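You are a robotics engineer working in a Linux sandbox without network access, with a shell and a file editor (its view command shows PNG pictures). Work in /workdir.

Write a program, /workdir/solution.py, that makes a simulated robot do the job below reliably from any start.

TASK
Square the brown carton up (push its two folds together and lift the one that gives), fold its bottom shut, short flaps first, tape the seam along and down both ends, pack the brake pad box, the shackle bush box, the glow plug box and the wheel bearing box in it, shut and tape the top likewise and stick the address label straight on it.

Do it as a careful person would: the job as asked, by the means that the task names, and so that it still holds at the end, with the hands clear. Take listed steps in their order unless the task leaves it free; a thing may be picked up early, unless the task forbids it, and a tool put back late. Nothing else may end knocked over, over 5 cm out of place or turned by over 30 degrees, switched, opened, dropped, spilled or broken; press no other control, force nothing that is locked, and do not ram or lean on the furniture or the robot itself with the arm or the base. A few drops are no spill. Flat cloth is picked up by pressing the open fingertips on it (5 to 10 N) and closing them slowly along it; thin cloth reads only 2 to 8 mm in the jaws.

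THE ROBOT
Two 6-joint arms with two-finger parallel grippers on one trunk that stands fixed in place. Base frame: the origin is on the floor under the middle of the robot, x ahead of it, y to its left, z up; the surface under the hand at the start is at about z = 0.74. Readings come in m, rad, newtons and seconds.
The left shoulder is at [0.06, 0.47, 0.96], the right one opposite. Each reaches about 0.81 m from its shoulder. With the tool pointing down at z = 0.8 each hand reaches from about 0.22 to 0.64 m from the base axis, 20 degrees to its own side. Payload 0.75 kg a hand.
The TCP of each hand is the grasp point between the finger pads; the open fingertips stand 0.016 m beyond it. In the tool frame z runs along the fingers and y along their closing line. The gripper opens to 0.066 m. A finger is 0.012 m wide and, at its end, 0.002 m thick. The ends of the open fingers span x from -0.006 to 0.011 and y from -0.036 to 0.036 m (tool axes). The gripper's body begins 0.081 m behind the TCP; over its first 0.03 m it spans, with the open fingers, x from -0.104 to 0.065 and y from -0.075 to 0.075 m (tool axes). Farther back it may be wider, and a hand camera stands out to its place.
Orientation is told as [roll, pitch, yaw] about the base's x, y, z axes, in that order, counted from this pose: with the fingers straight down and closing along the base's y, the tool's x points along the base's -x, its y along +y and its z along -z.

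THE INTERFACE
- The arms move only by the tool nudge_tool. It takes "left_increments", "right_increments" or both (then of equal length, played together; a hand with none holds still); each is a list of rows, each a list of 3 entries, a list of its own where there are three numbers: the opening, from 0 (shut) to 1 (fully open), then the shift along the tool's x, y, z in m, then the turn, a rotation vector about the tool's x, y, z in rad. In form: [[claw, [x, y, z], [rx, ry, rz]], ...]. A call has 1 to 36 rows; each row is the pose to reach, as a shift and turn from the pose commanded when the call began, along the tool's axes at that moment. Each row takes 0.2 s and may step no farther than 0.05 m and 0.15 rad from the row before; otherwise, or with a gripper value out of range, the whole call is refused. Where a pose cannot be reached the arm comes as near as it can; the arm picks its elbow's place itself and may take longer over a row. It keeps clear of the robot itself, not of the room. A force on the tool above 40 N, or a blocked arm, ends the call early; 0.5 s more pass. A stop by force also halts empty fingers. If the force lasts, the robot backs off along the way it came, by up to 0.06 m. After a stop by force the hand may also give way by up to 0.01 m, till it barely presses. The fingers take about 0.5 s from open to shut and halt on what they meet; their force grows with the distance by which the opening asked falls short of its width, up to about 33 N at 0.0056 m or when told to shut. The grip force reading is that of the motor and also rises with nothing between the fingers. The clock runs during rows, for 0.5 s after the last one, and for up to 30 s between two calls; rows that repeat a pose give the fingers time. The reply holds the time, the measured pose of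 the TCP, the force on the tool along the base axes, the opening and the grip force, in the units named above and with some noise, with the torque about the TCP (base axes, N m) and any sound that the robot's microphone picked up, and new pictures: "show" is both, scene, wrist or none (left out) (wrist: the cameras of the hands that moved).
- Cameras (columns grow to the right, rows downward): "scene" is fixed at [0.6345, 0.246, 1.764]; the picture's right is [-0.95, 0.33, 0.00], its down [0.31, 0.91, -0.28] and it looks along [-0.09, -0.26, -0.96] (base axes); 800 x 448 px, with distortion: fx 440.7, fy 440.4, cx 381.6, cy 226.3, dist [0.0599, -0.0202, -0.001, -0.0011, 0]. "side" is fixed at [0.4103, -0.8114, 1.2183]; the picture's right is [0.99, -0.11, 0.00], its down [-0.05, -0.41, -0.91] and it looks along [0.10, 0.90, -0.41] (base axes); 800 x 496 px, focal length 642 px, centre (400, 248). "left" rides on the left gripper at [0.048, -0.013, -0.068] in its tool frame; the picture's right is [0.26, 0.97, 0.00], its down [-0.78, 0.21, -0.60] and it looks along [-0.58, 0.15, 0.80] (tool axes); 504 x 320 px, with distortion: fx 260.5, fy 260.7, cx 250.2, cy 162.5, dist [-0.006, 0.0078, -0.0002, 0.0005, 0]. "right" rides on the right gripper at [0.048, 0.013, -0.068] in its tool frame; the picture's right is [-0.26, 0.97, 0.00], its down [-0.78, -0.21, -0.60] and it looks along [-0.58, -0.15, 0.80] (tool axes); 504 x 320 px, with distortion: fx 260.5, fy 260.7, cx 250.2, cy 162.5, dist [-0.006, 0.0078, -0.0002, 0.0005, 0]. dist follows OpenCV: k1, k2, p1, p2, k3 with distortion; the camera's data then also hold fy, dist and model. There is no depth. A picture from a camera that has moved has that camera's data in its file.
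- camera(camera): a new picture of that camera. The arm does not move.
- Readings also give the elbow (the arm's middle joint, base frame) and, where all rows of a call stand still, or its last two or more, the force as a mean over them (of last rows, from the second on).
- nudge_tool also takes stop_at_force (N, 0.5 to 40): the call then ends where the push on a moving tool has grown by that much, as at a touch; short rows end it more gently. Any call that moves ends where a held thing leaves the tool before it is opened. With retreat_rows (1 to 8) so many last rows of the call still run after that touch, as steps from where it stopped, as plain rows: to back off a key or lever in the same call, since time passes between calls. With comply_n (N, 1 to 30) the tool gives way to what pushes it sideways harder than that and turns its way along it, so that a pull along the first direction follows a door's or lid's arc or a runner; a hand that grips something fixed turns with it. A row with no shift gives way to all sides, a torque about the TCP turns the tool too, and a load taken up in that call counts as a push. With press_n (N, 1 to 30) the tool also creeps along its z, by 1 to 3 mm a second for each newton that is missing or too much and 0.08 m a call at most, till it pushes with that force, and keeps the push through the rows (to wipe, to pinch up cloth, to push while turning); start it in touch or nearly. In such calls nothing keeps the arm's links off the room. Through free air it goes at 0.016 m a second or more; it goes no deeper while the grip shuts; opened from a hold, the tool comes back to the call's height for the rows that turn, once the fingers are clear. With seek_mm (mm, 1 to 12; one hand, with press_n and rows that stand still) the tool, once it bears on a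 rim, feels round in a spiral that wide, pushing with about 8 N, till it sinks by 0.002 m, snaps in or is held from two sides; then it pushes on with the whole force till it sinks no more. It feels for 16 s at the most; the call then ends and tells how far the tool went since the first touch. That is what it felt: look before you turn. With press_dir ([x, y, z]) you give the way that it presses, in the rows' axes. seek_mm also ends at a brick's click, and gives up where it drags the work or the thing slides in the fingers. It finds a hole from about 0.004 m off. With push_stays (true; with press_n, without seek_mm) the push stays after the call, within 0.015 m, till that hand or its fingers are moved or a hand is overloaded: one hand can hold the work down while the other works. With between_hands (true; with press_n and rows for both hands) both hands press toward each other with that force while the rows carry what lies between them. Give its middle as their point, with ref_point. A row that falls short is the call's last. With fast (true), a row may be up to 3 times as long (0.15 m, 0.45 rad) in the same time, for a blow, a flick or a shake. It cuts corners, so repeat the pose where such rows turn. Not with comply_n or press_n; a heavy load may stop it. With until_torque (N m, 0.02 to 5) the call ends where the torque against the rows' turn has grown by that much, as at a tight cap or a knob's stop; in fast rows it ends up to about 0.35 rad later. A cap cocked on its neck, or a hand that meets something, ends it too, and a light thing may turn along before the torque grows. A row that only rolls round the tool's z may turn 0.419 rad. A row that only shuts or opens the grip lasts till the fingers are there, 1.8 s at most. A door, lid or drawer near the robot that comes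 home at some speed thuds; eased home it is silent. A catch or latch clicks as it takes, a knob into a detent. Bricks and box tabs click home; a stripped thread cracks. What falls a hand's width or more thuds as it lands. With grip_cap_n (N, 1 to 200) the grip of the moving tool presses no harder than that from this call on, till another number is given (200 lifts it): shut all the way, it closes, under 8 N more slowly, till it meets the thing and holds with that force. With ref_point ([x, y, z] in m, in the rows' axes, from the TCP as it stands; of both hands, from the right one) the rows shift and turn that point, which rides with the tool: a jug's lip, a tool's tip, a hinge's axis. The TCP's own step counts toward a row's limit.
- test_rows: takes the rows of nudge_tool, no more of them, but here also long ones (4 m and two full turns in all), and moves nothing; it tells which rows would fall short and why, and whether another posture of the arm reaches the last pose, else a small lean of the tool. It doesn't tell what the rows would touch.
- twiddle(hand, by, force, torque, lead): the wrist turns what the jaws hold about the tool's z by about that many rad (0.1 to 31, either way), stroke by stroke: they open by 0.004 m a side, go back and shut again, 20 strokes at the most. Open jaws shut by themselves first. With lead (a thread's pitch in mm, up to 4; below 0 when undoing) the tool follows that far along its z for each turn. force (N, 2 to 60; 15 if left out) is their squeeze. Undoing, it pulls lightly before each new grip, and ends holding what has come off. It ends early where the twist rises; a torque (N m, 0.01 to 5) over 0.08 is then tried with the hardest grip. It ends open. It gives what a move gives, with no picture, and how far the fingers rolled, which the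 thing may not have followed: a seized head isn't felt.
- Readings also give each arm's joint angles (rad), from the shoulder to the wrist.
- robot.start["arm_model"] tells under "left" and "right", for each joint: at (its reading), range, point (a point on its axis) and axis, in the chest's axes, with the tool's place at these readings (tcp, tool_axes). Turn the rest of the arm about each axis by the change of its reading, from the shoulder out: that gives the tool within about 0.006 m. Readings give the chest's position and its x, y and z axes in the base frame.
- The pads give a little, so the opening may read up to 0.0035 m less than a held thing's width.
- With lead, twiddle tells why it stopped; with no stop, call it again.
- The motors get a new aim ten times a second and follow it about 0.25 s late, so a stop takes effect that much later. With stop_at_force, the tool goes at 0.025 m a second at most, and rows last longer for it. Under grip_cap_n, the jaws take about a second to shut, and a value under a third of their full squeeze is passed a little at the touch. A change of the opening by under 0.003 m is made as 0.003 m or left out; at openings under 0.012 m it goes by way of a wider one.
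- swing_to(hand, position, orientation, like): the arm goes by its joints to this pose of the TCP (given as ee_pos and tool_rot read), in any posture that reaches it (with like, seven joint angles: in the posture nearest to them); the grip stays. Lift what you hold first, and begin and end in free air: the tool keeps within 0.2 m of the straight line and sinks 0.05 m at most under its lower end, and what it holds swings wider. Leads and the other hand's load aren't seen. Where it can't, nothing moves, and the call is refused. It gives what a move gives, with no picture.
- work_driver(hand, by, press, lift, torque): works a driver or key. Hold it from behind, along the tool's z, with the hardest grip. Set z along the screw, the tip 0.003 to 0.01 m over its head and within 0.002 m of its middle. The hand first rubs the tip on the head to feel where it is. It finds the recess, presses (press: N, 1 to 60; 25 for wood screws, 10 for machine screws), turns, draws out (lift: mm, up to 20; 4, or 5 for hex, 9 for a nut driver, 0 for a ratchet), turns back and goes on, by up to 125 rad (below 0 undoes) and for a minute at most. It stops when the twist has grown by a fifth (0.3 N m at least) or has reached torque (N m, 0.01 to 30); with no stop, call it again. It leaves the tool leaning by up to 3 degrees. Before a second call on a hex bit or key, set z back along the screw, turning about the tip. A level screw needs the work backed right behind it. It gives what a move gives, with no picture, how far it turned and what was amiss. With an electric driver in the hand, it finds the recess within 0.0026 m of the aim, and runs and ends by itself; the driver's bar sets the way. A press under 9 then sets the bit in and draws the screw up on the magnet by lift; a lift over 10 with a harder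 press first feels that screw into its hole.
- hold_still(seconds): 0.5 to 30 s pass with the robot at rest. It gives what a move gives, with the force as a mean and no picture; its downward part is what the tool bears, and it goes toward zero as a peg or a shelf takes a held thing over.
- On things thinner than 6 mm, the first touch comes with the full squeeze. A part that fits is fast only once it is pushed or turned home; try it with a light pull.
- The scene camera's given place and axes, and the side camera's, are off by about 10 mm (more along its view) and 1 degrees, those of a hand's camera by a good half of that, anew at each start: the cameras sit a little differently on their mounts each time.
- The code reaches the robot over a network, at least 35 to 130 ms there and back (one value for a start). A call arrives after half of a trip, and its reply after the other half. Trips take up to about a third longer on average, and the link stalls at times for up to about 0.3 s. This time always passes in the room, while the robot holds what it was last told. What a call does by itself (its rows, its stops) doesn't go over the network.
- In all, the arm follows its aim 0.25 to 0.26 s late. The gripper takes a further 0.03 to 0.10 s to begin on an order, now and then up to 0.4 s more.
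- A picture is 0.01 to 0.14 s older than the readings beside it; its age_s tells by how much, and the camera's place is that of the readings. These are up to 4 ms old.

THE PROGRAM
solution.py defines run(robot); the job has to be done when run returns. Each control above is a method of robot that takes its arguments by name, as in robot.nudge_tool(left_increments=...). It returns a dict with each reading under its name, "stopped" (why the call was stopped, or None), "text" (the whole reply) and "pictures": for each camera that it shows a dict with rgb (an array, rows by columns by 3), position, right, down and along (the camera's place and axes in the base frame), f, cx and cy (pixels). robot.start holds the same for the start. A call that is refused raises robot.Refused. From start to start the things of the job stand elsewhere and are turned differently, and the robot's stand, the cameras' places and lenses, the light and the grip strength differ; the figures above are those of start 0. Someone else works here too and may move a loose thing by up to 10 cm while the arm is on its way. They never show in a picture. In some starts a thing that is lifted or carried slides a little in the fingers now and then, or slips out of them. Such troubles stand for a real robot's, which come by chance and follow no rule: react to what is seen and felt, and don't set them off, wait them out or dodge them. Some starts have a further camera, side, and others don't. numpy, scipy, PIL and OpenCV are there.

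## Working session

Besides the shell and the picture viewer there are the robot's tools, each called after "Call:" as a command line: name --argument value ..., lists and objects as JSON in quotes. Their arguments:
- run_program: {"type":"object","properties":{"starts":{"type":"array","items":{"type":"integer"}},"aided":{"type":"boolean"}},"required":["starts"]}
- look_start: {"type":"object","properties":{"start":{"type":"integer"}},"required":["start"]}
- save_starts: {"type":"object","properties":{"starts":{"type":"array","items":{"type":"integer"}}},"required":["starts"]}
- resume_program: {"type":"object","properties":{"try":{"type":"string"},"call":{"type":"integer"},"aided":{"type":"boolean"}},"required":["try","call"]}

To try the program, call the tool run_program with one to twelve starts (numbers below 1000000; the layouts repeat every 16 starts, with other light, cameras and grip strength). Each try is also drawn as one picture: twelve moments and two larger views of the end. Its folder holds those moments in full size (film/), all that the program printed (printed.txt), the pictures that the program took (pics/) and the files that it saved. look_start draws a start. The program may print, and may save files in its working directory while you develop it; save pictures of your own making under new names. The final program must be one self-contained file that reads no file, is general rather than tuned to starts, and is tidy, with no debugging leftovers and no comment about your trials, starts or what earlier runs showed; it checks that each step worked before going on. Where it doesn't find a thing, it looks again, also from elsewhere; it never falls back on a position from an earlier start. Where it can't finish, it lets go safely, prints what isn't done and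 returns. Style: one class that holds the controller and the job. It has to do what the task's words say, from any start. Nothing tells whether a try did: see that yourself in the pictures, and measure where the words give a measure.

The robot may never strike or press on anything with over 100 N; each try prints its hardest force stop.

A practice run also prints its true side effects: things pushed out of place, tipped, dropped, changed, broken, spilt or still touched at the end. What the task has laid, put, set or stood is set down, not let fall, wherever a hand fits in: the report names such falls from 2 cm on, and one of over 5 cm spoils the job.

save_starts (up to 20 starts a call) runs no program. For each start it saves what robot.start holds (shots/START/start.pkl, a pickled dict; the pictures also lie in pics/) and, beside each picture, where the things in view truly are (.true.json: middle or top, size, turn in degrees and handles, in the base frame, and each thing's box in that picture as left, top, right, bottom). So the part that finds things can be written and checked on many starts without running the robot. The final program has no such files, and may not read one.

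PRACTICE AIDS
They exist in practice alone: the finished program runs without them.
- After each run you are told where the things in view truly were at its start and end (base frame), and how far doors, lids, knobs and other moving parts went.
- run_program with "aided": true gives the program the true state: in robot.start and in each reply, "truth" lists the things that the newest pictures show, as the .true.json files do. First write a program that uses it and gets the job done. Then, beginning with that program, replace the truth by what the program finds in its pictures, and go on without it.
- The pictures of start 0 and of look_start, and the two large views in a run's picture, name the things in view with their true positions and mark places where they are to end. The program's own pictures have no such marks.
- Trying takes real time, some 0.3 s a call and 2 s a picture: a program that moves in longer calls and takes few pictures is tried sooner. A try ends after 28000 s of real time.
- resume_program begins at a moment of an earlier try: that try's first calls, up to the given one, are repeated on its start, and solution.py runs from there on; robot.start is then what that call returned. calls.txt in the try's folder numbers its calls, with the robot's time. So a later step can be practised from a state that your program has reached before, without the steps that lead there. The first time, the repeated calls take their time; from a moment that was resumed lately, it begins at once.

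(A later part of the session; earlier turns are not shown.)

```bash
cd /workdir; cat src/00_head.py src/10_math.py src/40_control.py src/90_job.py
```

```text
"""Squares a flat carton up, tapes its bottom, packs four boxes in it, tapes its top and labels it."""
from contextlib import suppress
from functools import partial
from itertools import islice, product
from types import SimpleNamespace

import cv2
import numpy as np
from scipy.sparse import coo_matrix
from scipy.sparse.csgraph import connected_components
from scipy.spatial.transform import Rotation

X, Y, Z = np.eye(3)
ZERO = np.zeros(3)
rad = np.radians

# ---- The robot
HANDS = ("left", "right")
CAMERAS = ("left", "right", "scene")
SIDE = {"left": 1, "right": -1}
DOWN = np.diag([-1.0, 1.0, -1.0])
LINK_TO_TOOL = np.array([[0.0, 0, 1], [0, 1, 0], [-1, 0, 0]])
SHOULDER = {h: np.array([0.06, 0.47 * SIDE[h], 0.96]) for h in HANDS}
JOINT_SIGN = {"left": np.array([-1.0, 1, 1, -1, 1, -1]), "right": np.ones(6)}
JOINT_LOW = np.array([-3.054, -1.815, 0.035, -3.054, -1.833, -3.054])
JOINT_HIGH = np.array([3.054, 1.222, 3.107, 3.054, 2.199, 3.054])
UPPER_ARM, FOREARM, HAND_LENGTH = np.array([0.06, 0, 0.3]), 0.3, 0.1997
OPENING = 0.066
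TIP = np.array([0.00475, 0, 0.016])  # middle of the fingers' ends, tool axes
NAIL = np.array([0.0095, 0, 0.016])  # their edge on the camera's side
EYE, GAZE = np.array([0.048, 0, -0.068]), np.array([-0.5, 0, 0.866])  # a hand's camera, and where it sees best
# How the soft joints yield: to the links' weight, to their own friction, and to a load.
LINK_WEIGHT = 9.81 * np.array([0.9, 0.6, 0.9])
SAG = np.array([0, 2.1, 2.3, 15, 8, 0]) * 1e-3
FRICTION = np.array([4.3, 2.5, 9.0, 4, 3.3, 7]) * 1e-3
LOAD_FRICTION = np.array([0, 1.2, 0.1, 0, 0, 0]) * 1e-3
STIFFNESS = np.array([75.0, 250, 220, 50, 110, 15])
SHOULDER_TORQUE = 9.0  # about the upright axis; with more the arm counts as blocked
# Joint poses that show the table from many sides while they exercise every joint.
SURVEY = {
    "left": [[0.3, 0.6, 1.0, 0.4, 1.9, -1.9], [-0.1, -0.2, 1.7, 0.5, 1.1, -1.9], [0.4, 0.4, 1.2, 0.0, 1.6, -0.8],
             [1.0, 0.0, 2.0, -0.6, 0.8, -0.8], [1.4, -0.4, 2.1, -0.7, 1.5, -0.7], [-0.6, -0.3, 2.3, 0.8, 1.8, 0.5],
             [0.4, 0.2, 1.9, 1.1, 1.0, 0.4], [0.7, 0.4, 0.9, 0.0, 1.5, 1.0], [0.5, 0.5, 1.2, 0.3, 1.7, 1.2],
             [0.4, 0.0, 1.7, 0.9, 0.9, 1.4]],
    "right": [[0.8, -0.1, 2.0, 0.9, 0.5, 1.9], [0.5, 0.4, 1.3, 0.6, 0.9, 1.9], [1.0, -0.1, 1.8, 0.0, 1.2, 1.0],
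              [1.3, -0.2, 1.9, -0.4, 1.1, 1.0], [0.9, 0.5, 1.2, -0.8, 1.3, 0.7], [0.5, 0.7, 0.7, 0.6, 1.9, -0.2],
              [-0.4, -0.4, 2.3, 1.0, 1.5, 0.4], [0.6, 0.4, 1.1, -0.2, 1.5, -1.6], [0.4, -0.7, 2.3, 0.0, 0.5, -1.1],
              [0.2, -0.1, 1.7, 0.0, 1.6, 0.2]],
}
# Expected errors of a camera: six joint offsets, the shift of the arm's foot, the shift and the turn of the mount.
WRIST_PRIOR = [0.02, 0.01, 0.01, 0.04, 0.04, 0.04] + [0.006, 0.006, 0.003] + [0.006] * 6
FIXED_PRIOR = [1.0] * 6 + [0.012] * 3 + [1.0] * 3 + [0.02] * 3
TOOL_PRIOR, JOINT_NOISE = 0.003, 0.001  # of the tool's place, and of a joint's reading

# ---- The things
TABLE = 0.74
LONG, SHORT, HEIGHT, FLAP = 0.223, 0.153, 0.101, 0.075  # the carton, between the middles of its walls
FLOOR, RIM, UPTURNED = 0.748, 0.845, 0.9165  # heights in the upright carton, and of the rim of the upturned one
BOXES = {"brake pad box": (0.1, 0.052, 0.038), "shackle bush box": (0.08, 0.044, 0.04),
         "glow plug box": (0.1, 0.036, 0.024), "wheel bearing box": (0.056, 0.056, 0.022)}
BOX_COLOURS = dict(zip(BOXES, ("red", "green", "yellow", "blue")))
# A colour meets all of its rows: a * log(red / green) + b * log(blue / green) + c * log(green) > d.
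COLOURS = {"red": [(1, 0, 0, 0.55), (1, 1, 0, 0.3)], "green": [(-1, 0, 0, 0.17), (0, -1, 0, 0.17)],
           "yellow": [(-1, 0, 0, -0.25), (1, 0, 0, -0.1), (-1, -1, 0, 0.38)], "blue": [(-1, 1, 0, 0.4), (0, 1, 0, 0.2)],
           "orange": [(1, 0, 0, 0.17), (0, -1, 0, 0.6), (0, 0, 1, 4)], "white": [(0, 1, 0, -0.17), (0, 0, 1, 5.1)],
           "dark": [(0, 0, -1, -4.5), (0, 1, 0, -0.15), (-1, 0, 0, -0.15)]}
ROLL, ROLLER = np.array([0.126, 0.026, 0]), np.array([0.235, -0.033, 0])  # of the tape gun, from its handle's middle
PLATE = np.array([[0.232, -0.038], [0.175, -0.027], [0.054, -0.014], [0.054, 0.041], [0.16, 0.042], [0.24, -0.031]])
SEAT = np.array([-0.012, -0.029, rad(51), 0])  # how the gun sits in the hand, give or take
LABEL, FEEDER = (0.114, 0.076), (0.118, 0.12, 0.075)
# The boxes go in a heap in the middle, clear of the short flaps' swing: how far along, and how high over the floor.
SLOTS = {"brake pad box": (-0.027, 0), "shackle bush box": (0.031, 0),
         "glow plug box": (0.002, 0.04), "wheel bearing box": (0.002, 0.064)}
SPOT, SKEW = np.array([0.385, -0.135, TABLE]), rad(-15)  # where and how turned both hands reach all of the carton


# ---- Geometry

def unit(v):
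    return np.asarray(v, float) / np.linalg.norm(v)


def spin(vector):
    return Rotation.from_rotvec(vector).as_matrix()


def rotvec(R):
    return Rotation.from_matrix(R).as_rotvec()


def rot_x(a):
    return np.array([[1, 0, 0], [0, np.cos(a), -np.sin(a)], [0, np.sin(a), np.cos(a)]])


def rot_y(a):
    return np.array([[np.cos(a), 0, np.sin(a)], [0, 1, 0], [-np.sin(a), 0, np.cos(a)]])


def rot_z(a):
    return np.array([[np.cos(a), -np.sin(a), 0], [np.sin(a), np.cos(a), 0], [0, 0, 1]])


def wrap(angle, period=np.pi):
    return (angle + period / 2) % period - period / 2


def at_height(point, z):
    return np.array([point[0], point[1], z])


def slant(direction, degrees):
    """The upright tipped toward a level direction."""
    return Z * np.cos(rad(degrees)) + np.asarray(direction) * np.sin(rad(degrees))


def tool(back, camera):
    """Tool axes from the way back along the fingers and the side that the hand's camera is on."""
    z = -unit(back)
    x = unit(camera - z * (camera @ z))
    return np.column_stack([x, np.cross(z, x), z])


def goal(point, R, grip=None, force=ZERO, by=ZERO):
    """A waypoint that brings the tool's point `by` to `point`, pushing with `force`."""
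    return SimpleNamespace(p=np.asarray(point, float) - R @ by, R=R, grip=grip, force=np.asarray(force, float))


def watching(point, out, lean, distance):
    """A waypoint from which a hand's camera, standing off toward `out`, looks at a point."""
    return goal(point, tool(slant(out, lean), out), 1.0, by=EYE + distance * GAZE)


def shifted(w, shift, grip=None, force=ZERO):
    return goal(w.p + shift, w.R, w.grip if grip is None else grip, force)


def blend(a, b, t):
    return goal(a.p + (b.p - a.p) * t, spin(rotvec(b.R @ a.R.T) * t) @ a.R, b.grip, a.force + (b.force - a.force) * t)


def steps(a, b, step, turn):
    """How many rows it takes from waypoint a to waypoint b."""
    spans = (np.linalg.norm(b.p - a.p) / step, np.linalg.norm(rotvec(b.R @ a.R.T)) / turn,
             np.linalg.norm(b.force - a.force) / 4)
    return max(1, int(np.ceil(max(spans) - 1e-6)))


# ---- The arms' kinematics

def chain(hand, q):
    """Elbow, wrist, TCP and tool axes at these joint angles."""
    a = q * JOINT_SIGN[hand]
    R = rot_z(a[0]) @ rot_y(a[1])
    elbow = SHOULDER[hand] + R @ UPPER_ARM
    R = R @ rot_y(a[2] - np.pi / 2)
    wrist = elbow + FOREARM * R[:, 0]
    R = R @ rot_x(a[3]) @ rot_y(a[4]) @ rot_x(a[5]) @ LINK_TO_TOOL
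    return elbow, wrist, wrist + HAND_LENGTH * R[:, 2], R


def forward(hand, q):
    return chain(hand, q)[2:]


def postures(hand, p, R):
    """The joint angles that give this pose, for both bends of the wrist; none if it is too far."""
    w = p - HAND_LENGTH * R[:, 2] - SHOULDER[hand]
    reach, upper, crank = np.linalg.norm(w), np.linalg.norm(UPPER_ARM), np.arctan2(UPPER_ARM[0], UPPER_ARM[2])
    if not 0.05 < reach < upper + FOREARM - 1e-4:
        return []
    a0 = np.arctan2(w[1], w[0])
    a1 = np.arccos(w[2] / reach) - np.arccos((upper ** 2 + reach ** 2 - FOREARM ** 2) / (2 * upper * reach)) - crank
    a2 = np.pi - np.arccos((upper ** 2 + FOREARM ** 2 - reach ** 2) / (2 * upper * FOREARM)) + crank
    M = (rot_z(a0) @ rot_y(a1 + a2 - np.pi / 2)).T @ R @ LINK_TO_TOOL.T
    return [JOINT_SIGN[hand] * [a0, a1, a2, np.arctan2(s * M[1, 0], -s * M[2, 0]),
                                s * np.arccos(np.clip(M[0, 0], -1, 1)), np.arctan2(s * M[0, 1], s * M[0, 2])]
            for s in (1, -1)]


def nearest_posture(hand, p, R, near):
    return min(postures(hand, p, R), key=lambda q: np.abs(q - near).sum(), default=None)


def ease(q):
    """How far a posture is from the joints' limits and from a stretched elbow (rad)."""
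    return min((q - JOINT_LOW).min(), (JOINT_HIGH - q).min(), q[2] - 0.4)


def best_posture(hand, way, offsets):
    """The posture to begin a way in, and the least ease that it leaves along the way."""
    dense = [blend(a, b, t) for a, b in zip(way, way[1:]) for t in np.linspace(0, 1, steps(a, b, 0.03, 0.12) + 1)[1:]]
    best = None, -9
    for first in postures(hand, way[0].p, way[0].R):
        q, least = first, min(ease(first - offsets), 0.3 + 0.01 * np.sign(first[4]))
        for w in dense:
            last, q = q, nearest_posture(hand, w.p, w.R, q)
            if q is None:
                return None, -9
            least = min(least, ease(q - offsets), 0.9 - np.abs(q - last).max())
        if least > best[1]:
            best = first, least
    return best


def route(hand, start, end, count):
    """Postures from start to end: straight in the joints, but arched where the hand would sink on the way."""
    shares, points = np.linspace(0, 1, count + 1)[:, None], hand_points(OPENING)
    for arch in np.arange(0, 0.4, 0.04):
        way = start + shares * (end - start) - arch * np.sin(np.pi * shares) * np.eye(6)[1]
        lows = [p[2] + (points @ R[2]).min() for p, R in map(partial(forward, hand), way)]
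        if min(lows) > min(lows[0], lows[-1]) - 0.004:
            break
    return way


def yielding(hand, q, direction, force, moment):
    """How far the command has to lead the joints for them to stand at q, having come from `direction`."""
    def state(angles):
        elbow, wrist, p, R = chain(hand, angles)
        return LINK_WEIGHT @ [elbow[2], wrist[2], wrist[2] + 0.07 * R[2, 2]], p, R

    energy, p, R = state(q)
    weight, load = np.zeros(6), np.zeros(6)
    for j in range(6):
        e, pj, Rj = state(q + 1e-5 * np.eye(6)[j])
        D = Rj @ R.T
        weight[j] = (e - energy) / 1e-5
        load[j] = (force @ (pj - p) + moment @ [D[2, 1], D[0, 2], D[1, 0]]) / 1e-5
    return SAG * weight + direction * (FRICTION + LOAD_FRICTION * np.abs(weight)) + load / STIFFNESS


class CartonJob:
    """The controller of both arms and the job that they do. A step that fails raises RuntimeError."""

    def __init__(self, robot):
        self.robot = robot
        self.reply = robot.start
        self.errors = {name: np.zeros(15) for name in CAMERAS}
        self.posture = {h: self.joints(h) for h in HANDS}
        self.aim = {h: goal(*self.pose(h), grip=1.0) for h in HANDS}
        self.command = dict(self.aim)
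        self.direction = {h: np.zeros(6) for h in HANDS}
        self.load = {h: None for h in HANDS}
        self.adrift = set()  # hands whose commanded pose is known only roughly
        self.views = {}  # the pictures taken since the last move
        self.heard = ""
        self.spot = self.edge = self.label = self.gun_rest = self.gun = self.carton = self.carried = None
        self.boxes, self.attempt = {}, 0

    # ---- Readings

    def call(self, name, **arguments):
        reply = getattr(self.robot, name)(**arguments)
        self.reply = {**self.reply, **reply}
        self.heard += reply["text"].partition("heard:")[2].partition("\n")[0]
        if name != "camera":
            self.views = {}
        return reply

    def read_pose(self, hand):
        turn = Rotation.from_euler("xyz", self.reply[hand + "_tool_rot"]).as_matrix()
        return np.array(self.reply[hand + "_ee_pos"]), turn @ DOWN

    def joints(self, hand):
        """The joint angles as they are read."""
        coarse = np.delete(self.reply[hand + "_joint angles"], 2)
        fine = nearest_posture(hand, *self.read_pose(hand), coarse)
        return fine if fine is not None and np.abs(fine - coarse).max() < 0.01 else coarse

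    def pose(self, hand):
        """Where the tool truly is."""
        return tool_pose(hand, self.joints(hand), self.errors[hand])

    def standing(self, hand, q, grip):
        """The waypoint at which the tool is when the arm truly stands at q."""
        return shifted(goal(*forward(hand, q), grip), self.errors[hand][6:9])

    def where(self, hand, point=TIP):
        p, R = self.pose(hand)
        return p + R @ point

    def opening(self, hand):
        return self.reply[hand + "_opening"]

    def holds(self, hand, width):
        return -0.008 < self.opening(hand) - width < 0.006

    # ---- Motion

    def lead(self, hand, q, force, grip):
        """The pose to command so that the arm truly stands at q and pushes with `force`."""
        self.direction[hand] = np.clip(self.direction[hand] + (q - self.posture[hand]) / 0.003, -1, 1)
        self.posture[hand] = q
        moment, load = ZERO, self.load[hand]
        if load:
            R = forward(hand, q)[1]
            moment = np.cross(R @ load.point, force) + np.cross(R @ load.middle, load.weight * Z)
            force = force + load.weight * Z
        lead = yielding(hand, q, self.direction[hand], force, moment)
        return goal(*forward(hand, q - self.errors[hand][:6] + lead), grip)

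    def swing(self, hand, q):
        """Goes to a posture by the joints, which also makes the commanded pose known again."""
        grip = self.aim[hand].grip
        command = self.lead(hand, q, ZERO, grip)
        self.call("swing_to", hand=hand, position=command.p.tolist(), like=np.insert(q, 2, 0).tolist(),
                  orientation=Rotation.from_matrix(command.R @ DOWN).as_euler("xyz").tolist())
        self.command[hand], self.aim[hand] = command, self.standing(hand, q, grip)
        self.adrift.discard(hand)

    def recover(self, hand, known):
        """Takes up the place where a stop has left the arm; `known` if that is the commanded pose now."""
        q = self.joints(hand) + self.errors[hand][:6]
        grip = self.command[hand].grip
        self.posture[hand], self.direction[hand] = q, np.zeros(6)
        self.aim[hand], self.command[hand] = goal(*self.pose(hand), grip), goal(*self.read_pose(hand), grip)
        self.adrift.add(hand)
        if not known:
            with suppress(self.robot.Refused):
                self.swing(hand, q)

    def play(self, commands, hold, **options):
        """Sends commanded poses, the same number for each hand, in as few calls as may be."""
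        rows, last = [], {h: self.command[h] for h in commands}
        for poses in zip(*commands.values()):
            target = dict(zip(commands, poses))
            count = max(steps(last[h], target[h], 0.049, 0.148) for h in target)
            rows += [{h: blend(last[h], target[h], (i + 1) / count) for h in target} for i in range(count)]
            last = target
        rows += [last] * hold
        while rows:
            count = 1
            while count < min(36, len(rows)) and all(
                    np.linalg.norm(rotvec(self.command[h].R.T @ w.R)) < 2.9 for h, w in rows[count].items()):
                count += 1
            for h in commands:
                base = self.command[h]
                options[h + "_increments"] = [[float(row[h].grip), (base.R.T @ (row[h].p - base.p)).tolist(),
                                               rotvec(base.R.T @ row[h].R).tolist()] for row in rows[:count]]
            reply = self.call("nudge_tool", **options)
            self.command.update(rows[count - 1])
            if reply["stopped"] or "out of reach" in reply["text"]:
                for h in HANDS if reply["stopped"] else commands:
                    self.recover(h, "measured one" in reply["text"])
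                raise RuntimeError("a move ended early: " + str(reply["stopped"] or "out of reach"))
            rows = rows[count:]

    def move(self, ways, step=0.03, turn=0.12, hold=0, **options):
        """Moves hands in step along straight lines through their waypoints."""
        aim, posture, path = dict(self.aim), dict(self.posture), {h: [] for h in ways}
        for points in zip(*ways.values()):
            count = max(steps(aim[h], w, step, turn) for h, w in zip(ways, points))
            for h, w in zip(ways, points):
                w = shifted(w, ZERO, aim[h].grip if w.grip is None else w.grip, w.force)
                for i in range(count):
                    on = blend(aim[h], w, (i + 1) / count)
                    posture[h] = nearest_posture(h, on.p - self.errors[h][6:9], on.R, posture[h])
                    if posture[h] is None:
                        raise RuntimeError(f"the {h} hand cannot reach {on.p.round(2)}")
                    path[h].append((posture[h], on.force, on.grip))
                aim[h] = w
        self.aim = aim
        self.play({h: [self.lead(h, *row) for row in path[h]] for h in ways}, hold, **options)

    def go(self, hand, *way, **options):
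        self.move({hand: way}, **options)

    def grip(self, hand, opening, hold=3, **options):
        self.go(hand, shifted(self.aim[hand], ZERO, opening, self.aim[hand].force), hold=hold, **options)

    def travel(self, wanted, grips=None, hold=0):
        """Moves hands through free air to the postures wanted."""
        for h, q in wanted.items():
            if h in self.adrift:
                with suppress(self.robot.Refused):
                    self.swing(h, self.posture[h])
            if q[4] * self.posture[h][4] < 0:  # rows cannot lead the wrist through its straight position
                way = route(h, self.posture[h], q, 30)
                first, last = np.flatnonzero(np.abs(way[:, 4]) < 0.4)[[0, -1]]
                self.travel({h: way[max(first - 1, 0)]})
                self.swing(h, way[min(last + 1, 30)])
        count = 1 + int(max(np.abs(q - self.posture[h]).max() for h, q in wanted.items()) / 0.1)
        commands = {}
        for h, q in wanted.items():
            self.aim[h] = self.standing(h, q, (grips or {}).get(h, self.aim[h].grip))
            commands[h] = [self.lead(h, on, ZERO, self.aim[h].grip) for on in route(h, self.posture[h], q, count)[1:]]
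        self.play(commands, hold)

    def plan(self, hand, way):
        return best_posture(hand, [shifted(w, -self.errors[hand][6:9]) for w in way], self.errors[hand][:6])

    def within_reach(self, hand, w, by=TIP, margin=0.1):
        """The waypoint, leaning about the fingertips toward the shoulder as far as the reach demands."""
        point, options = w.p + w.R @ by, []
        axis = unit(np.cross(-w.R[:, 2], SHOULDER[hand] - point))
        for angle in rad(np.arange(0, 46, 2)):
            leaning = goal(point, spin(angle * axis) @ w.R, w.grip, w.force, by)
            least = self.plan(hand, [leaning])[1]
            options.append((min(least, margin) - 0.1 * angle, leaning))
            if least > margin:
                break
        return max(options, key=lambda option: option[0])[1]

    def easiest(self, hand, ways):
        """The first of the ways that a hand can go with ease, else the best."""
        return max(ways, key=lambda way: min(self.plan(hand, way)[1], 0.06))

    def begin(self, ways, thing=None, hold=0):
        """Travels to the first waypoints, in postures that serve for the whole ways, and sees that the thing is still there."""
        firsts = {h: self.plan(h, way) for h, way in ways.items()}
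        for h, (_, least) in firsts.items():
            if least < 0:
                raise RuntimeError(f"the {h} hand cannot go the way from {ways[h][0].p.round(2)}")
        self.travel({h: q for h, (q, _) in firsts.items()}, {h: way[0].grip for h, way in ways.items()}, hold)
        if thing:
            self.confirm(thing, *ways)

    def park(self, *hands):
        """Takes hands up beside the work, where their cameras look at it."""
        rest = {h: watching(SPOT + [-0.01, 0, 0.11], SIDE[h] * Y, 16, 0.47) for h in hands or HANDS}
        self.travel({h: postures(h, w.p, w.R)[0] for h, w in rest.items()}, {h: 1.0 for h in rest}, hold=1)

    # ---- Pictures

    def view(self, name, picture):
        U, _, V = np.linalg.svd(np.column_stack([picture["right"], picture["down"], picture["along"]]))
        K = np.array([[picture["f"], 0, picture["cx"]], [0, picture.get("fy", picture["f"]), picture["cy"]], [0, 0, 1]])
        maps = cv2.initUndistortRectifyMap(K, np.array(picture.get("dist", np.zeros(5))), None, K, picture["rgb"].shape[1::-1], cv2.CV_32F)
        rgb = cv2.remap(picture["rgb"], *maps, cv2.INTER_CUBIC, borderMode=cv2.BORDER_REPLICATE)
        view = SimpleNamespace(name=name, rgb=rgb, K=K, position=np.array(picture["position"]), axes=U @ V)
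        if name in HANDS:
            p, R = self.read_pose(name)
            view.joints, view.mount = self.joints(name), (R.T @ (view.position - p), R.T @ view.axes)
        view.pose = camera_pose(view, self.errors[name])
        return view

    def look(self, *names):
        for name in names or CAMERAS:
            if name not in self.views:
                self.views[name] = self.view(name, self.call("camera", camera=name)["pictures"][name])
        return [self.views[name] for name in names or CAMERAS]

    def calibrate(self):
        """Looks round the table and works the errors of the joints and cameras out from the pictures."""
        views = [self.view(name, self.robot.start["pictures"][name]) for name in CAMERAS]
        for h in HANDS:
            self.swing(h, self.posture[h])
        for left, right in zip(SURVEY["left"], SURVEY["right"]):
            self.travel({"left": np.array(left), "right": np.array(right)}, hold=1)
            views += self.look(*HANDS)
        self.park()
        views += self.look(*HANDS)
        masks = {}
        for h in HANDS:
            fingers = np.percentile([v.rgb.max(2) for v in views if v.name == h], 75, axis=0) < 60
            masks[h] = cv2.erode((~fingers).astype(np.uint8), np.ones((9, 9)))
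        self.errors, misses = adjust(views, *tracks(views, masks))
        if np.median(misses) > 1:
            raise RuntimeError("the pictures do not agree with each other")
        for v in views:
            v.pose = camera_pose(v, self.errors[v.name])
        for h in HANDS:
            self.posture[h] = self.joints(h) + self.errors[h][:6]
            self.aim[h] = self.standing(h, self.posture[h], 1.0)
        return views


    # ---- The job

    def square_up(self):
        def room(place):
            w = goal(place + 0.115 * Y, tool(slant(Y, 24), -Y), by=NAIL)
            return np.vstack([footprint(place, 0, 0.25, LONG), w.p + hand_points(0) @ w.R.T])

        self.open_flat(self.find_lying(), self.roomiest([np.array([0.455, y, TABLE]) for y in (-0.13, -0.145, -0.16, -0.175)], room))

    def fold_bottom_ends(self):
        self.fold_pair(self.see_carton(), LONG / 2, UPTURNED - 0.0045, 0, 100, 4)
        self.park()
        carton = self.see_carton()
        for h, lean in (("left", 20), ("right", 10)):
            out = SIDE[h] * rot_z(wrap(carton.yaw, np.pi / 2)) @ Y
            self.crease(h, at_height(carton.centre, UPTURNED - 0.0045) + LONG / 2 * out, out, SIDE[h] * np.cross(Z, out), lean)
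            self.park(h)

    def fold_top_ends(self):
        carton = self.see_carton()
        for end in (1, -1):
            self.fold_short_top(carton, end * rot_z(carton.yaw) @ X)

    def fold_sides(self):
        carton = self.see_carton()
        self.fold_pair(carton, SHORT / 2, carton.rim, min(carton.long_flaps.min(), 0), 90, 6)

    def tape(self):
        carton = self.see_carton()
        gun = self.find_gun()
        if gun.axes[2, 2] < 0.97 or abs(gun.yaw) > rad(30):
            self.right_gun(gun)
            gun = self.find_gun()
        self.take_gun(gun)
        self.measure_gun(carton)
        self.hold_flaps(carton)
        self.run_tape(carton)
        self.put_gun_back()
        self.go("left", shifted(self.aim["left"], 0.06 * Z + 0.04 * Y))

    def turn_over(self):
        def room(place):
            low = [self.flip_goal("right", place, *pose) for pose in ((0.853, 0, 0, 12, 0.008), (0.803, 0, -180, -12))]
            low.append(self.flip_goal("left", place, 0.803, 0, 0, 50, 0.02))
            return np.vstack([footprint(place, 0, LONG + 0.04, SHORT)] + [w.p + hand_points(OPENING * w.grip) @ w.R.T for w in low])

        places = [np.array([self.spot[0], -0.12 + aside, TABLE]) for aside in sorted(np.arange(-0.04, 0.041, 0.01), key=abs)]
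        self.flip(self.see_carton(), self.roomiest(places, room))

    def packing_place(self):
        places = [np.array([self.spot[0], y, TABLE]) for y in (-0.24, -0.22, -0.2, -0.18)]
        return self.roomiest(places, lambda place: footprint(place, 0, LONG, SHORT + 0.02))

    def pack(self, name):
        if self.attempt:
            self.boxes[name] = self.find_box(name)
        if not (self.move_box(name) or self.move_box(name)):
            raise RuntimeError(f"the {name} is not within the right hand's reach yet")

    def put_label(self):
        carton = self.see_carton()
        self.begin({"left": [watching(self.label.centre, Y, 0, 0.28)]}, hold=1)
        self.label = self.find_label()
        self.take_label(self.label)
        self.stick_label(carton)

    def stands(self, rim, place, yaw, play=1):
        carton = self.find_carton(rim, place, yaw)
        return np.linalg.norm(carton.centre - place) < 0.025 * play and abs(carton.yaw - yaw) < rad(7) * play

    def steps(self):
        """What is to be done, how it is done, and how to see that it is."""
        def shut(side, fold_ends):
            return [(f"fold the {side}'s short flaps", fold_ends, lambda: self.see_carton().short_flaps.min() > 60),
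                    (f"fold the {side}'s long flaps", self.fold_sides, lambda: self.see_carton().long_flaps.min() > 25),
                    (f"tape the {side}", self.tape, self.is_taped)]

        bottom = shut("bottom", self.fold_bottom_ends)
        bottom.insert(1, ("turn the carton lengthwise", lambda: self.turn_standing(self.see_carton(), SKEW, self.spot),
                          lambda: self.stands(UPTURNED, self.spot, SKEW)))
        return [("look the table over", self.survey, lambda: self.spot is not None),
                ("square the carton up", self.square_up, lambda: self.find_lying().shear > rad(75)),
                ("stand the carton on its top", lambda: self.stand_up(self.find_lying(), self.spot),
                 lambda: self.stands(UPTURNED, self.spot, np.pi / 2, 3) and np.abs(self.carton.row[4:]).max() < rad(30)),
                *bottom,
                ("turn the carton over", self.turn_over, self.is_upright),
                ("spread the top's long flaps", lambda: self.spread(self.see_carton()), lambda: self.see_carton().long_flaps.max() < -30),
                ("make room for packing", lambda: self.drag(self.see_carton(), self.packing_place(), 0),
                 lambda: self.stands(RIM, self.packing_place(), 0, 1.5)),
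                *[(f"pack the {name}", partial(self.pack, name), partial(self.is_packed, name)) for name in BOXES],
                ("bring the carton back", lambda: self.drag(self.see_carton(), self.spot, SKEW), lambda: self.stands(RIM, self.spot, SKEW)),
                *shut("top", self.fold_top_ends),
                ("stick the label on", self.put_label, self.is_labelled)]

    def withdraw(self):
        """Sets down what the hands hold and takes them clear of the work."""
        troubles = RuntimeError, self.robot.Refused
        with suppress(*troubles):
            if self.load["right"] and self.holds("right", 0.024):
                rise = max(self.carton.rim + 0.09 - self.where("right", self.load["right"].point)[2], 0) * Z
                self.go("right", *[self.within_reach("right", shifted(self.aim["right"], shift)) for shift in (rise, rise - 0.05 * Y)])
                self.put_gun_back()
            if self.carried and self.holds(self.carried.hand, self.carried.width):
                self.set_down(self.carried.hand, *self.carried.back)
        self.carried = self.load["right"] = None
        for h in HANDS:
            with suppress(*troubles):
                self.grip(h, min(1, (self.opening(h) + 0.012) / OPENING), grip_cap_n=200)
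                back = shifted(self.aim[h], -0.025 * self.aim[h].R[:, 2])
                self.go(h, *[self.within_reach(h, shifted(back, rise * max(0, 1.02 - back.p[2]) * Z)) for rise in (0, 0.3, 0.6, 1)])
        with suppress(*troubles):
            self.park()

    def accomplish(self, task, act, done):
        """Does a step, again if it does not show as done; tells whether it does in the end."""
        for self.attempt in range(4):
            try:
                act()
                self.park()
            except (RuntimeError, self.robot.Refused) as trouble:
                print(f"{task}: {trouble}")
                self.withdraw()
            with suppress(RuntimeError, self.robot.Refused):
                if done():
                    return True
        return False

    def work(self):
        steps = self.steps()
        while steps and self.accomplish(*steps[0]):
            steps.pop(0)
        print("Not done: " + ", ".join(task for task, _, _ in steps) if steps else "The carton is packed, taped and labelled.")


def run(robot):
    CartonJob(robot).work()
```

```bash
cd /workdir; cat dev/devjob.py; cat dev/sol_drop.py; cat src/50_find.py; cat src/15_shapes.py
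```

```text
import sys,os,pickle,glob,traceback; sys.path.insert(0,'/workdir/dev')
from job import *
import job
NS=SimpleNamespace
np.set_printoptions(linewidth=200,suppress=True,precision=3)
def say(*a):
    with open('log.txt','a') as f: print(*a,file=f)
def carton_truth(T):
    """centre, axes (long, across, up the tube), shear and flap angles from the parts in view"""
    T={n.replace('brown carton ','').replace('brown carton','front wall'):t for n,t in T.items() if n.startswith('brown carton') and 'centre' in t}
    th=[t['now'] if n!='back wall' else 180-t['now'] for n,t in T.items() if n in('left wall','right wall','back wall')]; th=th[0] if th else 88.
    e=np.array([np.cos(rad(th)),np.sin(rad(th)),0]); n=np.array([-e[1],e[0],0])
    W={'front':(-0.0765*e,-Y),'back':(0.0765*e,Y),'left':(-0.1115*X,n),'right':(0.1115*X,-n)}; A=[];B=[];fl={}
    for k,t in T.items():
        w=k.split(); c,o=W[w[0]]
        if w[1]!='wall':
            s=1 if w[1]=='top' else -1; a=rad(t['now']); c=c+s*Z*((0.0505 if w[0] in('front','back') else 0.047)+0.0375*np.cos(a))-o*0.0375*np.sin(a); fl[w[0],w[1]]=t['now']
        A.append(c); B.append(t['centre'])
    if len(A)<3: return None
    A=np.array(A); B=np.array(B); U,S,V=np.linalg.svd((B-B.mean(0)).T@(A-A.mean(0))); R=U@np.diag([1,1,-np.linalg.det(U@V)])@V
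    c=B.mean(0)-R@A.mean(0)
    return NS(centre=c,R=R,shear=th,flaps={k:(R@W[k[0]][1],a) for k,a in fl.items()},res=np.abs(A@R.T+c-B).max(),n=len(A))
class Dev(CartonJob):
    peekcams=(); showlabel=False; quiet=False; aided=True
    def __init__(s,robot):
        s.calls=0; s.truth={}; s.known={t['name']:t for t in robot.start.get('truth',[])}
        super().__init__(robot); s.side='side' in robot.start.get('pictures',{})
        job.fit=s.fit; job.tape_contrast=s.tape_contrast; job.print=lambda *a:say('PRINT',*a)
    def call(s,name,**k):
        try: r=super().call(name,**k)
        except s.robot.Refused as e: s.calls+=1; say('!!',s.calls,'refused',name,str(e)[:150]); raise
        s.calls+=1
        if name=='camera' and 'truth' in r: s.truth.update({t['name']:t for t in r['truth']}); s.known.update(s.truth)
        if name!='camera': s.truth={}
        n=[l for l in r['text'].split('\n') if not l.startswith(('left_','right_','chest','clock','left joints','right joints','stops so'))]
        s.notes=n if name!='camera' else []
        if r.get('stopped') or 'out of reach' in r['text']: say('!!',s.calls,s.caller(),r.get('stopped'),*n)
        return r
    def caller(s,skip=("play","move","go","grip","travel","begin","do","call","caller","fit","seek","<lambda>","<genexpr>","search","swing")):
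        return [f.name for f in traceback.extract_stack() if f.name not in skip][-1]
    def play(s,commands,hold,**k):
        super().play(commands,hold,**k)
        if s.quiet: return
        o=f'{s.calls} t{s.reply["clock"]:.0f} {s.caller()}'
        for h in commands:
            p,R=s.pose(h); o+=f' {h[0]}:{np.round(p,3).tolist()} e{np.round((p-s.aim[h].p)*1000).astype(int).tolist()} F{np.round(s.reply[h+"_ft_force"]).astype(int).tolist()} o{s.opening(h):.3f}'
        say(o.replace(', ',','),*[x[:90] for x in s.notes])
    def tape_contrast(s,views,*a):
        c=TC(views,*a); say('   ~tape',np.round(c.mean(0).filled(np.nan),1).tolist(),'views',np.round(c.mean(1).filled(np.nan),1).tolist()); return c
    def fit(s,views,model,start,spread,crowd=1200,outline=None):
        f=FIT(views,model,start,spread,crowd,outline); m=getattr(model,'func',model).__name__; kw=getattr(model,'keywords',{}); r=f.row; err=''
        def E(T,per=np.pi): return 'err %.0f %.0f %.1f'%(*(1e3*(r[:2]-T[:2])),np.degrees(wrap(r[2]-T[2],per)))
        try:
            K=s.known
            if m=='colour_patch': return f
            if m in('lying_carton','standing_carton'):
                c=carton_truth(s.truth) or carton_truth(K); e=c.R[:,0]; a=np.arctan2(e[1],e[0])
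                if m=='lying_carton':
                    a=wrap(a-np.pi/2); err=E(np.r_[(c.centre+0.075*np.cos(rad(c.shear))*rot_z(a)@Y)[:2],a])+' shear %.0f/%.0f'%(np.degrees(r[3]),c.shear)
                else:
                    a=r[2]+wrap(a-r[2]); F=[]
                    for d in (-Y,X,Y,-X):
                        g=[x for (w,k),(n,x) in c.flaps.items() if n@rot_z(a)@d>0.8 and (k=='top')==(c.R[2,2]>0)]; F.append('%.0f'%g[0] if g else '?')
                    err=E(np.r_[c.centre[:2],a])+' shear %.0f/%.0f flaps '%(np.degrees(r[3]),c.shear)+' '.join('%.0f/%s'%x for x in zip(np.degrees(r[4:]),F))
            if m=='lying_box':
                n=[n for n in BOXES if BOX_COLOURS[n]==kw['colour']][0]; t=K[n]; m=n[:5]; err=E(np.r_[t['centre'][:2],rad(t['yaw'])],np.pi/(1+('wheel' in n)))+f" z{t['centre'][2]} t{t['tilt']} c{f.shares[kw['colour']]:.2f}"
            if m=='lying_gun': t=K['red tape gun']; err=E(np.r_[t['handles'][0][:2],rad(t['yaw'])])
            if m=='fallen_gun': t=K['red tape gun']; h=resting_gun(r[None])[0][0]; err=f"dip {np.degrees(r[3]):.0f} tilt {np.degrees(r[4]):.0f}/{t['tilt']} err {np.round(1e3*(h-t['handles'][0]))} {np.degrees(wrap(r[2]-rad(t['yaw']),2*np.pi)):.0f} "+' '.join('%.2f'%x for x in f.shares.values())
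            if 'label' in m: t=K['address label']; err=E(np.r_[t['centre'][:2],rad(t['yaw']+90)])+f" z{t['centre'][2]} t{t['tilt']} w{f.shares['white']:.2f}"
            if m=='held_gun':
                a,b=gun_in_hand(r[None]); err=f"roller {kw['p']+kw['R']@(a[0]+b[0]@ROLLER)} d {np.degrees(r[2]):.1f}"; s.gun_true()
        except Exception as e: err='?'
        say('   ~',s.caller(),m,len(views),r[:2].round(3),'%.0f'%np.degrees(r[2]) if len(r)>2 else '','q%.2f'%f.quality,err)
        if len(views)<16 and s.calls!=getattr(s,'recorded',0): s.recorded=s.calls; s.record(m,views,row=r,start=start,spread=spread,model=model)
        return f
    def pic(s,*cams):
        s.errors.setdefault('side',np.zeros(15)); V=s.look(*([c for c in cams or ['side'] if c!='side' or s.side] or ['scene']))
        for v in V: cv2.imwrite(f'p{s.calls:03d}_{v.name}.jpg',v.rgb[:,:,::-1])
        s.angles(); return V
    def angles(s):
        c=carton_truth(s.truth)
        if c: say('     carton',c.centre,'long',c.R[:,0].round(2),'up',c.R[:,2].round(2),'shear',c.shear,' '.join(f'{k[0][0]}{k[1][0]}={a:.0f}' for k,(o,a) in sorted(c.flaps.items(),key=lambda x:x[0][::-1])),'res %.3f'%c.res)
        return c
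    def record(s,kind,views,**k):
        V=[NS(**{**vars(v),'rgb':cv2.imencode('.jpg',v.rgb,[cv2.IMWRITE_JPEG_QUALITY,97,cv2.IMWRITE_JPEG_SAMPLING_FACTOR,cv2.IMWRITE_JPEG_SAMPLING_FACTOR_444])[1]}) for v in views]
        pickle.dump(dict(kind=kind,views=V,truth=dict(s.truth),known=dict(s.known),errors=s.errors,**k),open(f'rec{s.calls:03d}_{kind}.pkl','wb'))
    def calibrate(s):
        s.quiet=True; V=super().calibrate(); s.quiet=False; s.record('survey',V); say('calibrated',*[np.degrees(s.errors[h][:6]).round(1) for h in HANDS]); return V
    def save(s):
        pickle.dump({k:v for k,v in s.__dict__.items() if k not in('robot','reply','views')},open(f'state{s.calls}.pkl','wb')); say('SAVED',s.calls)
    def restore(s,run,n):
        s.__dict__.update(pickle.load(open(f'/workdir/runs/{run}/state{n}.pkl','rb'))); s.reply=s.robot.start
    def peek(s):
        if s.caller(('caller','peek','do')) not in s.peeking: return
        s.pic(*s.peekcams); s.show_boxes()
        if s.load['right']: s.gun_true()
        t=s.truth.get('address label')
        if t and 'label' in s.caller(('caller','peek')): say('      label',t['centre'],t['yaw'],t['tilt'],t['foot_top_z'])
    peeking=()
    def gun_true(s):
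        t=s.truth.get('red tape gun')
        if not t: return
        c=np.array(t['centre']); hp=np.array(t['handles'][0]); d=unit(c-hp); p,R=s.pose('right'); best=None
        for a in np.arange(-60,60,0.25):
            gy=-unit(R[:,1]-d*(R[:,1]@d)); gz=spin(d*rad(a))@np.cross(d,gy); e=abs(np.degrees(np.arccos(gz[2]))-t['tilt'])+0.15*abs(a)
            if best is None or e<best[0]: best=(e,gz)
        gz=best[1]; gx=spin(-gz*np.arctan2(0.018,0.093))@d; gy=np.cross(gz,gx); ro=hp+0.235*gx-0.033*gy; g=R.T@gx
        k=carton_truth(s.truth); rel=''
        if k: e=k.R[:,0]*np.sign(k.R[0,0]); rel='along %.0f left %.0f up %.0f'%(1e3*(ro-k.centre)@e,1e3*(ro-k.centre)@np.cross(Z,e),1e3*((ro-k.centre)[2]-0.0645))
        say('     roller',ro,rel,'lean %.0f'%np.degrees(np.arctan2(np.hypot(*gx[:2])*np.sign(gx[0]),-gx[2])),'d %.1f'%np.degrees(np.arctan2(g[2],g[0])),'gx.y %.3f'%g[1],'hp',R.T@(hp-p)); return R.T@(hp-p),R.T@np.column_stack([gx,gy,gz])
    def show_boxes(s):
        if any(n in BOXES for n in s.truth): say('     ',*[f"{n[:5]} {t['centre']} {t['yaw']:.0f} t{t['tilt']}" for n,t in s.truth.items() if n in BOXES])
    def withdraw(s):
        say('WITHDRAW',s.calls); s.pic('scene'); super().withdraw()
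    def all(s,first=0,last=99):
        for i,step in list(enumerate(s.steps()))[first:last]:
            say('==',i,step[0]); ok=s.accomplish(*step)
            if s.attempt: say('TRIES',s.attempt+1)
            if not ok: say('FAILED',step[0]); s.pic('scene','side'); return
            s.save()
        say('FINISHED',s.calls); s.pic('scene','side')
FIT=job.fit; TC=job.tape_contrast
import sys; sys.path.insert(0,'/workdir/dev')
from devjob import *
SHARES=[(-20,0.0),(25,0.0),(15,0.12)]
class D(Dev):
    def peek(s):
        if s.caller(('caller','peek','do')) in s.peeking:
            s.pic('side'); t=s.truth.get('red tape gun')
            if t: say('      gun',t['centre'],t['handles'][0],t['yaw'],t['tilt'])
def run(robot):
    j=D(robot); j.restore('130_start93',431); j.peeking=('right_gun',)
    j.gun_rest.handle=at_height(j.gun_rest.centre,TABLE+0.029)
    try:
        gun=j.find_gun()
        for share in SHARES:
            j.quiet=True; j.take_gun(gun); j.seat_gun(SEAT)
            lean,h=share; way=[j.gun_goal(j.carton,0.085,0.05,15,aside=-0.24),j.gun_goal(j.carton,0.06+lean/400,-0.09+h,lean,aside=-0.24)]
            j.begin({'right':way}); j.go('right',*way)
            j.load['right']=None
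            with suppress(RuntimeError): j.grip('right',0.38)
            j.withdraw(); j.pic('side'); j.quiet=False
            gun=j.find_gun()
            if gun.axes[2, 2] < 0.97 or abs(gun.yaw) > rad(30):
                j.right_gun(gun); gun=j.find_gun(); j.pic('side')
    except Exception as e: say('CRASHED',traceback.format_exc())

    # ---- Finding things

    def look_round(self, point, turn):
        """Pictures of a point from another side, by the hands that are free and reach there."""
        ways = {h: [self.within_reach(h, watching(at_height(point, max(point[2], 0.81)), SIDE[h] * rot_z(rad(turn)) @ Y, 10, 0.42))]
                for h in HANDS if not self.load[h]}
        ways = {h: way for h, way in ways.items() if self.plan(h, way)[1] > 0.03}
        if not ways:
            return []
        self.begin(ways, hold=1)
        views = self.look(*ways, "scene")
        self.park(*ways)
        return views

    def seek(self, name, searches, point, sure=0.7, views=None):
        """Tries the searches till one is sure of its find; failing that, with pictures from other sides as well."""
        views = views or self.look()
        for turn in (35, -25, 70, None):
            for search in searches:
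                found = search(views)
                if found.quality > sure:
                    return found
            views = views + (self.look_round(point, turn) if turn else [])
        raise RuntimeError(f"the {name} is not to be seen")

    def confirm(self, thing, *hands):
        """Makes sure that a thing has not been moved while the hands were on their way."""
        views, free = self.look(*hands, "scene"), np.zeros(len(thing.row))
        free[:3] = 0.11, 0.11, 0.5
        here = fit(views, thing.model, thing.row, free / 20, 100)
        if here.quality < 0.65 and fit(views, thing.model, thing.row, free, 2500).quality > here.quality + 0.15:
            raise RuntimeError("the thing has been moved")

    def find_lying(self):
        """The carton on its side: flat, square or anything between."""
        carton = self.seek("carton", [partial(fit, model=lying_carton, start=[0.42, -0.12, 0, rad(shear)], crowd=4000,
                                              spread=[0.16, 0.22, 0.7, rad(play)]) for shear, play in ((2, 0), (90, 28), (32, 30))], SPOT)
        carton.yaw, carton.shear = carton.row[2:]
        carton.centre = at_height(carton.row, TABLE) - 0.075 * np.cos(carton.shear) * rot_z(carton.yaw) @ Y
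        return carton

    def find_carton(self, rim, place, yaw):
        """The standing carton, expected at a place, with the angles of its long and of its short flaps."""
        def search(wider):
            return partial(fit, model=partial(standing_carton, rim=rim), start=np.r_[place[:2], yaw, rad([90, 15, 50, 15, 50])],
                           spread=np.r_[wider * np.array([0.04, 0.04, 0.2]), 0.14, rad([80, 65, 80, 65])], crowd=1500 * wider)

        carton = self.carton = self.seek("carton", [search(1), search(3)], at_height(place, rim), 0.66)
        carton.centre, carton.yaw, carton.rim = at_height(carton.row, TABLE), carton.row[2], rim
        carton.long_flaps, carton.short_flaps = np.degrees(carton.row[4::2]), np.degrees(carton.row[5::2])
        return carton

    def see_carton(self):
        return self.find_carton(self.carton.rim, self.carton.centre, self.carton.yaw)

    def find_box(self, name, views=None):
        """A box on the table, first near where it last was; it lies flat unless another face fits clearly better."""
        def search(views, middle, spread):
            rough, finds = fit(views, partial(colour_patch, size=sizes[0], colour=colour), middle[:2], spread, 1500), []
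            while len(finds) < 3 and not any(found.quality > 0.75 for found in finds):
                model = partial(lying_box, size=sizes[len(finds)], colour=colour)
                finds.append(fit(views, model, [*rough.row, 0, TABLE], [0.04, 0.04, 1.7, 0], 600))
            return max(finds, key=lambda found: found.quality + 0.08 * (found is finds[0]))

        sizes, colour = np.array(BOXES[name])[[[0, 1, 2], [0, 2, 1], [1, 2, 0]]], BOX_COLOURS[name]
        areas = [(np.array([0.49, 0.08, TABLE]), [0.29, 0.36])]
        if name in self.boxes:
            areas.insert(0, (self.boxes[name].centre, [0.13, 0.13]))
        searches = [partial(search, middle=middle, spread=spread) for middle, spread in areas]
        return box_found(self.seek(name, searches, areas[0][0], 0.72, views))

    def find_gun(self):
        """The tape gun, lying on its side plate with its nose ahead, or else in whatever way it has fallen."""
        def search(views):
            finds = [fit(views, fallen_gun, [0.45, -0.44, 0, rad(dip), rad(tilt)], [0.22, 0.24, 3.4, rad(play), rad(8)], 6000)
                     for dip, play, tilt in ((0, 6, 0), (0, 8, 180), (-20, 8, -90), (48, 10, -90), (-6, 8, 90))]
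            return max(finds, key=lambda found: sum(found.shares.values()))

        area = np.array([0.47, -0.45, 0.76])
        self.begin({"right": [watching(area, -Y, 0, 0.42)]}, hold=1)
        gun = fit(self.look(), lying_gun, [0.38, -0.45, 0], [0.15, 0.22, 0.5], 3000)
        gun.handle, gun.axes = at_height(gun.row, TABLE + 0.029), rot_z(gun.row[2])
        if gun.quality < 0.75:
            gun = self.seek("tape gun", [search], area, 0.75, self.look() + self.look_round(area, 35) + self.look_round(area, -25))
            gun.handle, gun.axes = (part[0] for part in resting_gun(gun.row[None]))
        gun.centre, gun.yaw = at_height(gun.handle, TABLE), wrap(gun.row[2], 2 * np.pi)
        return gun

    def find_label(self, views=None):
        label = self.seek("label", [partial(fit, model=lying_label, start=[0.4, 0.24, 0], spread=[0.19, 0.22, 0.8], crowd=4000)],
                          np.array([0.4, 0.24, TABLE]), 0.75, views)
        label.centre, label.yaw = at_height(label.row, TABLE + FEEDER[2]), label.row[2]
        return label

    def is_taped(self):
        """Whether tape runs all along the seam and down both ends, as far as any camera can see them."""
        carton = self.see_carton()
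        (e, n, _), top = rot_z(carton.yaw).T, at_height(carton.centre, carton.rim + 0.002)
        views = self.look() + self.look_round(top, 25)
        stretches = [(top + np.outer(np.linspace(-0.1, 0.1, 11), e), Z)] + [
            (top + (LONG / 2 + 0.002) * out - np.outer([0.012, 0.024], Z), out) for out in (e, -e)]
        return all((tape_contrast(views, *stretch, n).max(0) > 0.22).filled(True).all() for stretch in stretches)

    def is_upright(self):
        """The shut, upturned carton has the same outline as the upright one, but shows its tape."""
        carton = self.find_carton(RIM, self.spot, 0)
        e, n, _ = rot_z(carton.yaw).T
        seam = at_height(carton.centre, UPTURNED) + np.outer(np.linspace(-0.08, 0.08, 5), e)
        if tape_contrast(self.look(), seam, Z, n).mean(1).min() > 0.3:
            carton.rim = UPTURNED
        return carton.rim == RIM

    def is_packed(self, name):
        carton = self.see_carton()
        along, height = SLOTS[name]
        start = [*(carton.centre + along * rot_z(carton.yaw) @ X)[:2], carton.yaw + np.pi / 2, FLOOR + height]
        found = fit(self.look(), partial(lying_box, size=np.array(BOXES[name]), colour=BOX_COLOURS[name]), start, [0.06, 0.04, 1.6, 0.01])
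        return found.shares[BOX_COLOURS[name]] > 0.25

    def is_labelled(self):
        carton = self.see_carton()
        found = fit(self.look(), stuck_label, [*carton.centre[:2], carton.yaw], [0.06, 0.06, 0.6])
        return found.shares["white"] > 0.5 and abs(found.row[2] - carton.yaw) < rad(10)

    def survey(self):
        """Calibrates, finds everything that the job needs and chooses where to work."""
        views = self.calibrate()
        self.edge = fit(views, table_edge, [0.26], [0.08], 100).row[0]
        views = [view for view in views if view.name in ("left", "scene")]
        self.label = self.find_label(views)
        self.boxes = {name: self.find_box(name, views) for name in BOXES}
        self.gun_rest = self.find_gun()
        self.choose_spot()

    def choose_spot(self):
        ahead = np.clip(self.edge + 0.103 - SPOT[0], 0, 0.01)
        self.spot = self.roomiest([SPOT + [ahead, 0.6 * ahead - aside, 0] for aside in (0, 0.01, 0.02)], lambda place: np.vstack(
            [footprint(place, yaw, LONG, SHORT) for yaw in (np.pi / 2, np.pi / 4, SKEW)]))

    def surroundings(self, but=None):
        """What stands near the work, as blocks."""
        axes = rot_z(self.label.yaw)
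        feeder = block(at_height(self.label.centre, TABLE) + 0.014 * axes[:, 0], axes, [0.142, 0.12, 0.152])
        platform = block([0, 0, 0.79], np.eye(3), [0.36, 1.2, 0.08])
        return [box for name, box in self.boxes.items() if name != but] + gun_blocks(self.gun_rest) + [feeder, platform]

    def roomiest(self, places, points):
        """The first place where `points(place)` keep well clear of the surroundings, else the best one."""
        blocks = self.surroundings()
        return max(places, key=lambda place: min(clearance(points(place), blocks), 0.02))


# ---- Shapes

def block(centre, axes, size):
    return SimpleNamespace(centre=np.asarray(centre, float), axes=axes, size=np.asarray(size, float))


def grid(*spans):
    """Points that fill a box, each span given as (from, to, count)."""
    return np.stack(np.meshgrid(*[np.linspace(*span) for span in spans]), -1).reshape(-1, 3)


def hand_points(width):
    """Points on the fingers and the body of a hand whose jaws stand `width` apart, in tool axes."""
    fingers = [[x, side * y, TIP[2] - depth]
               for side in (1, -1) for depth in (0, 0.007, 0.014, 0.022, 0.03, 0.04, 0.05, 0.065, 0.08)
               for x in (-0.4 * depth, 0, NAIL[0] + 0.12 * depth) for y in (width / 2, width / 2 + 0.002 + 0.42 * depth)]
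    return np.vstack([fingers, grid((-0.027, 0.027, 3), (-0.078, 0.078, 9), (-0.102, -0.078, 2)),
                      grid((0.04, 0.066, 2), (-0.022, 0.022, 3), (-0.095, -0.068, 2)),
                      grid((-0.122, -0.04, 5), (-0.022, 0.022, 3), (-0.14, -0.088, 4)),
                      grid((-0.035, 0.035, 3), (-0.035, 0.035, 3), (-0.23, -0.12, 7))])


def clearance(points, blocks):
    """The least distance of points from blocks; below zero where they are inside."""
    least = 1.0
    for b in blocks:
        out = np.abs((points - b.centre) @ b.axes) - b.size / 2
        least = min(least, (np.linalg.norm(np.maximum(out, 0), axis=1) + np.minimum(out.max(1), 0)).min())
    return least


def hand_clearance(way, blocks):
    """How far a hand keeps from blocks along a way, with the openings that the way gives."""
    poses = [blend(a, b, t) for a, b in zip(way, way[1:]) for t in np.linspace(0, 1, steps(a, b, 0.02, 0.2) + 1)]
    return clearance(np.vstack([w.p + hand_points(OPENING * w.grip) @ w.R.T for w in poses]), blocks)


def footprint(centre, yaw, length, width):
    """Points low over the table that fill an oblong."""
    points = grid((-length / 2, length / 2, 15), (-width / 2, width / 2, 15), (0.01, 0.01, 1))
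    return at_height(centre, TABLE) + points @ rot_z(yaw).T


def gun_blocks(gun):
    axes, foot = rot_z(gun.yaw), at_height(gun.centre, TABLE)
    return [block(foot + axes @ middle, axes @ rot_z(rad(turn)), size) for middle, turn, size in (
        ([0.004, 0, 0], 0, [0.128, 0.024, 0.09]), ([0.16, -0.025, 0], 0, [0.18, 0.045, 0.12]),
        *[([0.126, 0.026, 0], turn, [0.106, 0.044, 0.12]) for turn in (0, 45, 90, 135)])]


def open_carton_blocks(carton):
    """The room that the upright carton takes with its long flaps spread."""
    axes = rot_z(carton.yaw)
    flaps = [block(at_height(carton.centre, RIM) + side * SHORT / 2 * axes[:, 1] + FLAP / 2 * slant(side * axes[:, 1], 60),
                   axes @ rot_x(-side * rad(60)), [LONG, 0.02, FLAP]) for side in (1, -1)]
    return flaps + [block(at_height(carton.centre, TABLE + 0.09), axes, [LONG + 0.006, SHORT + 0.006, 0.18])]
```

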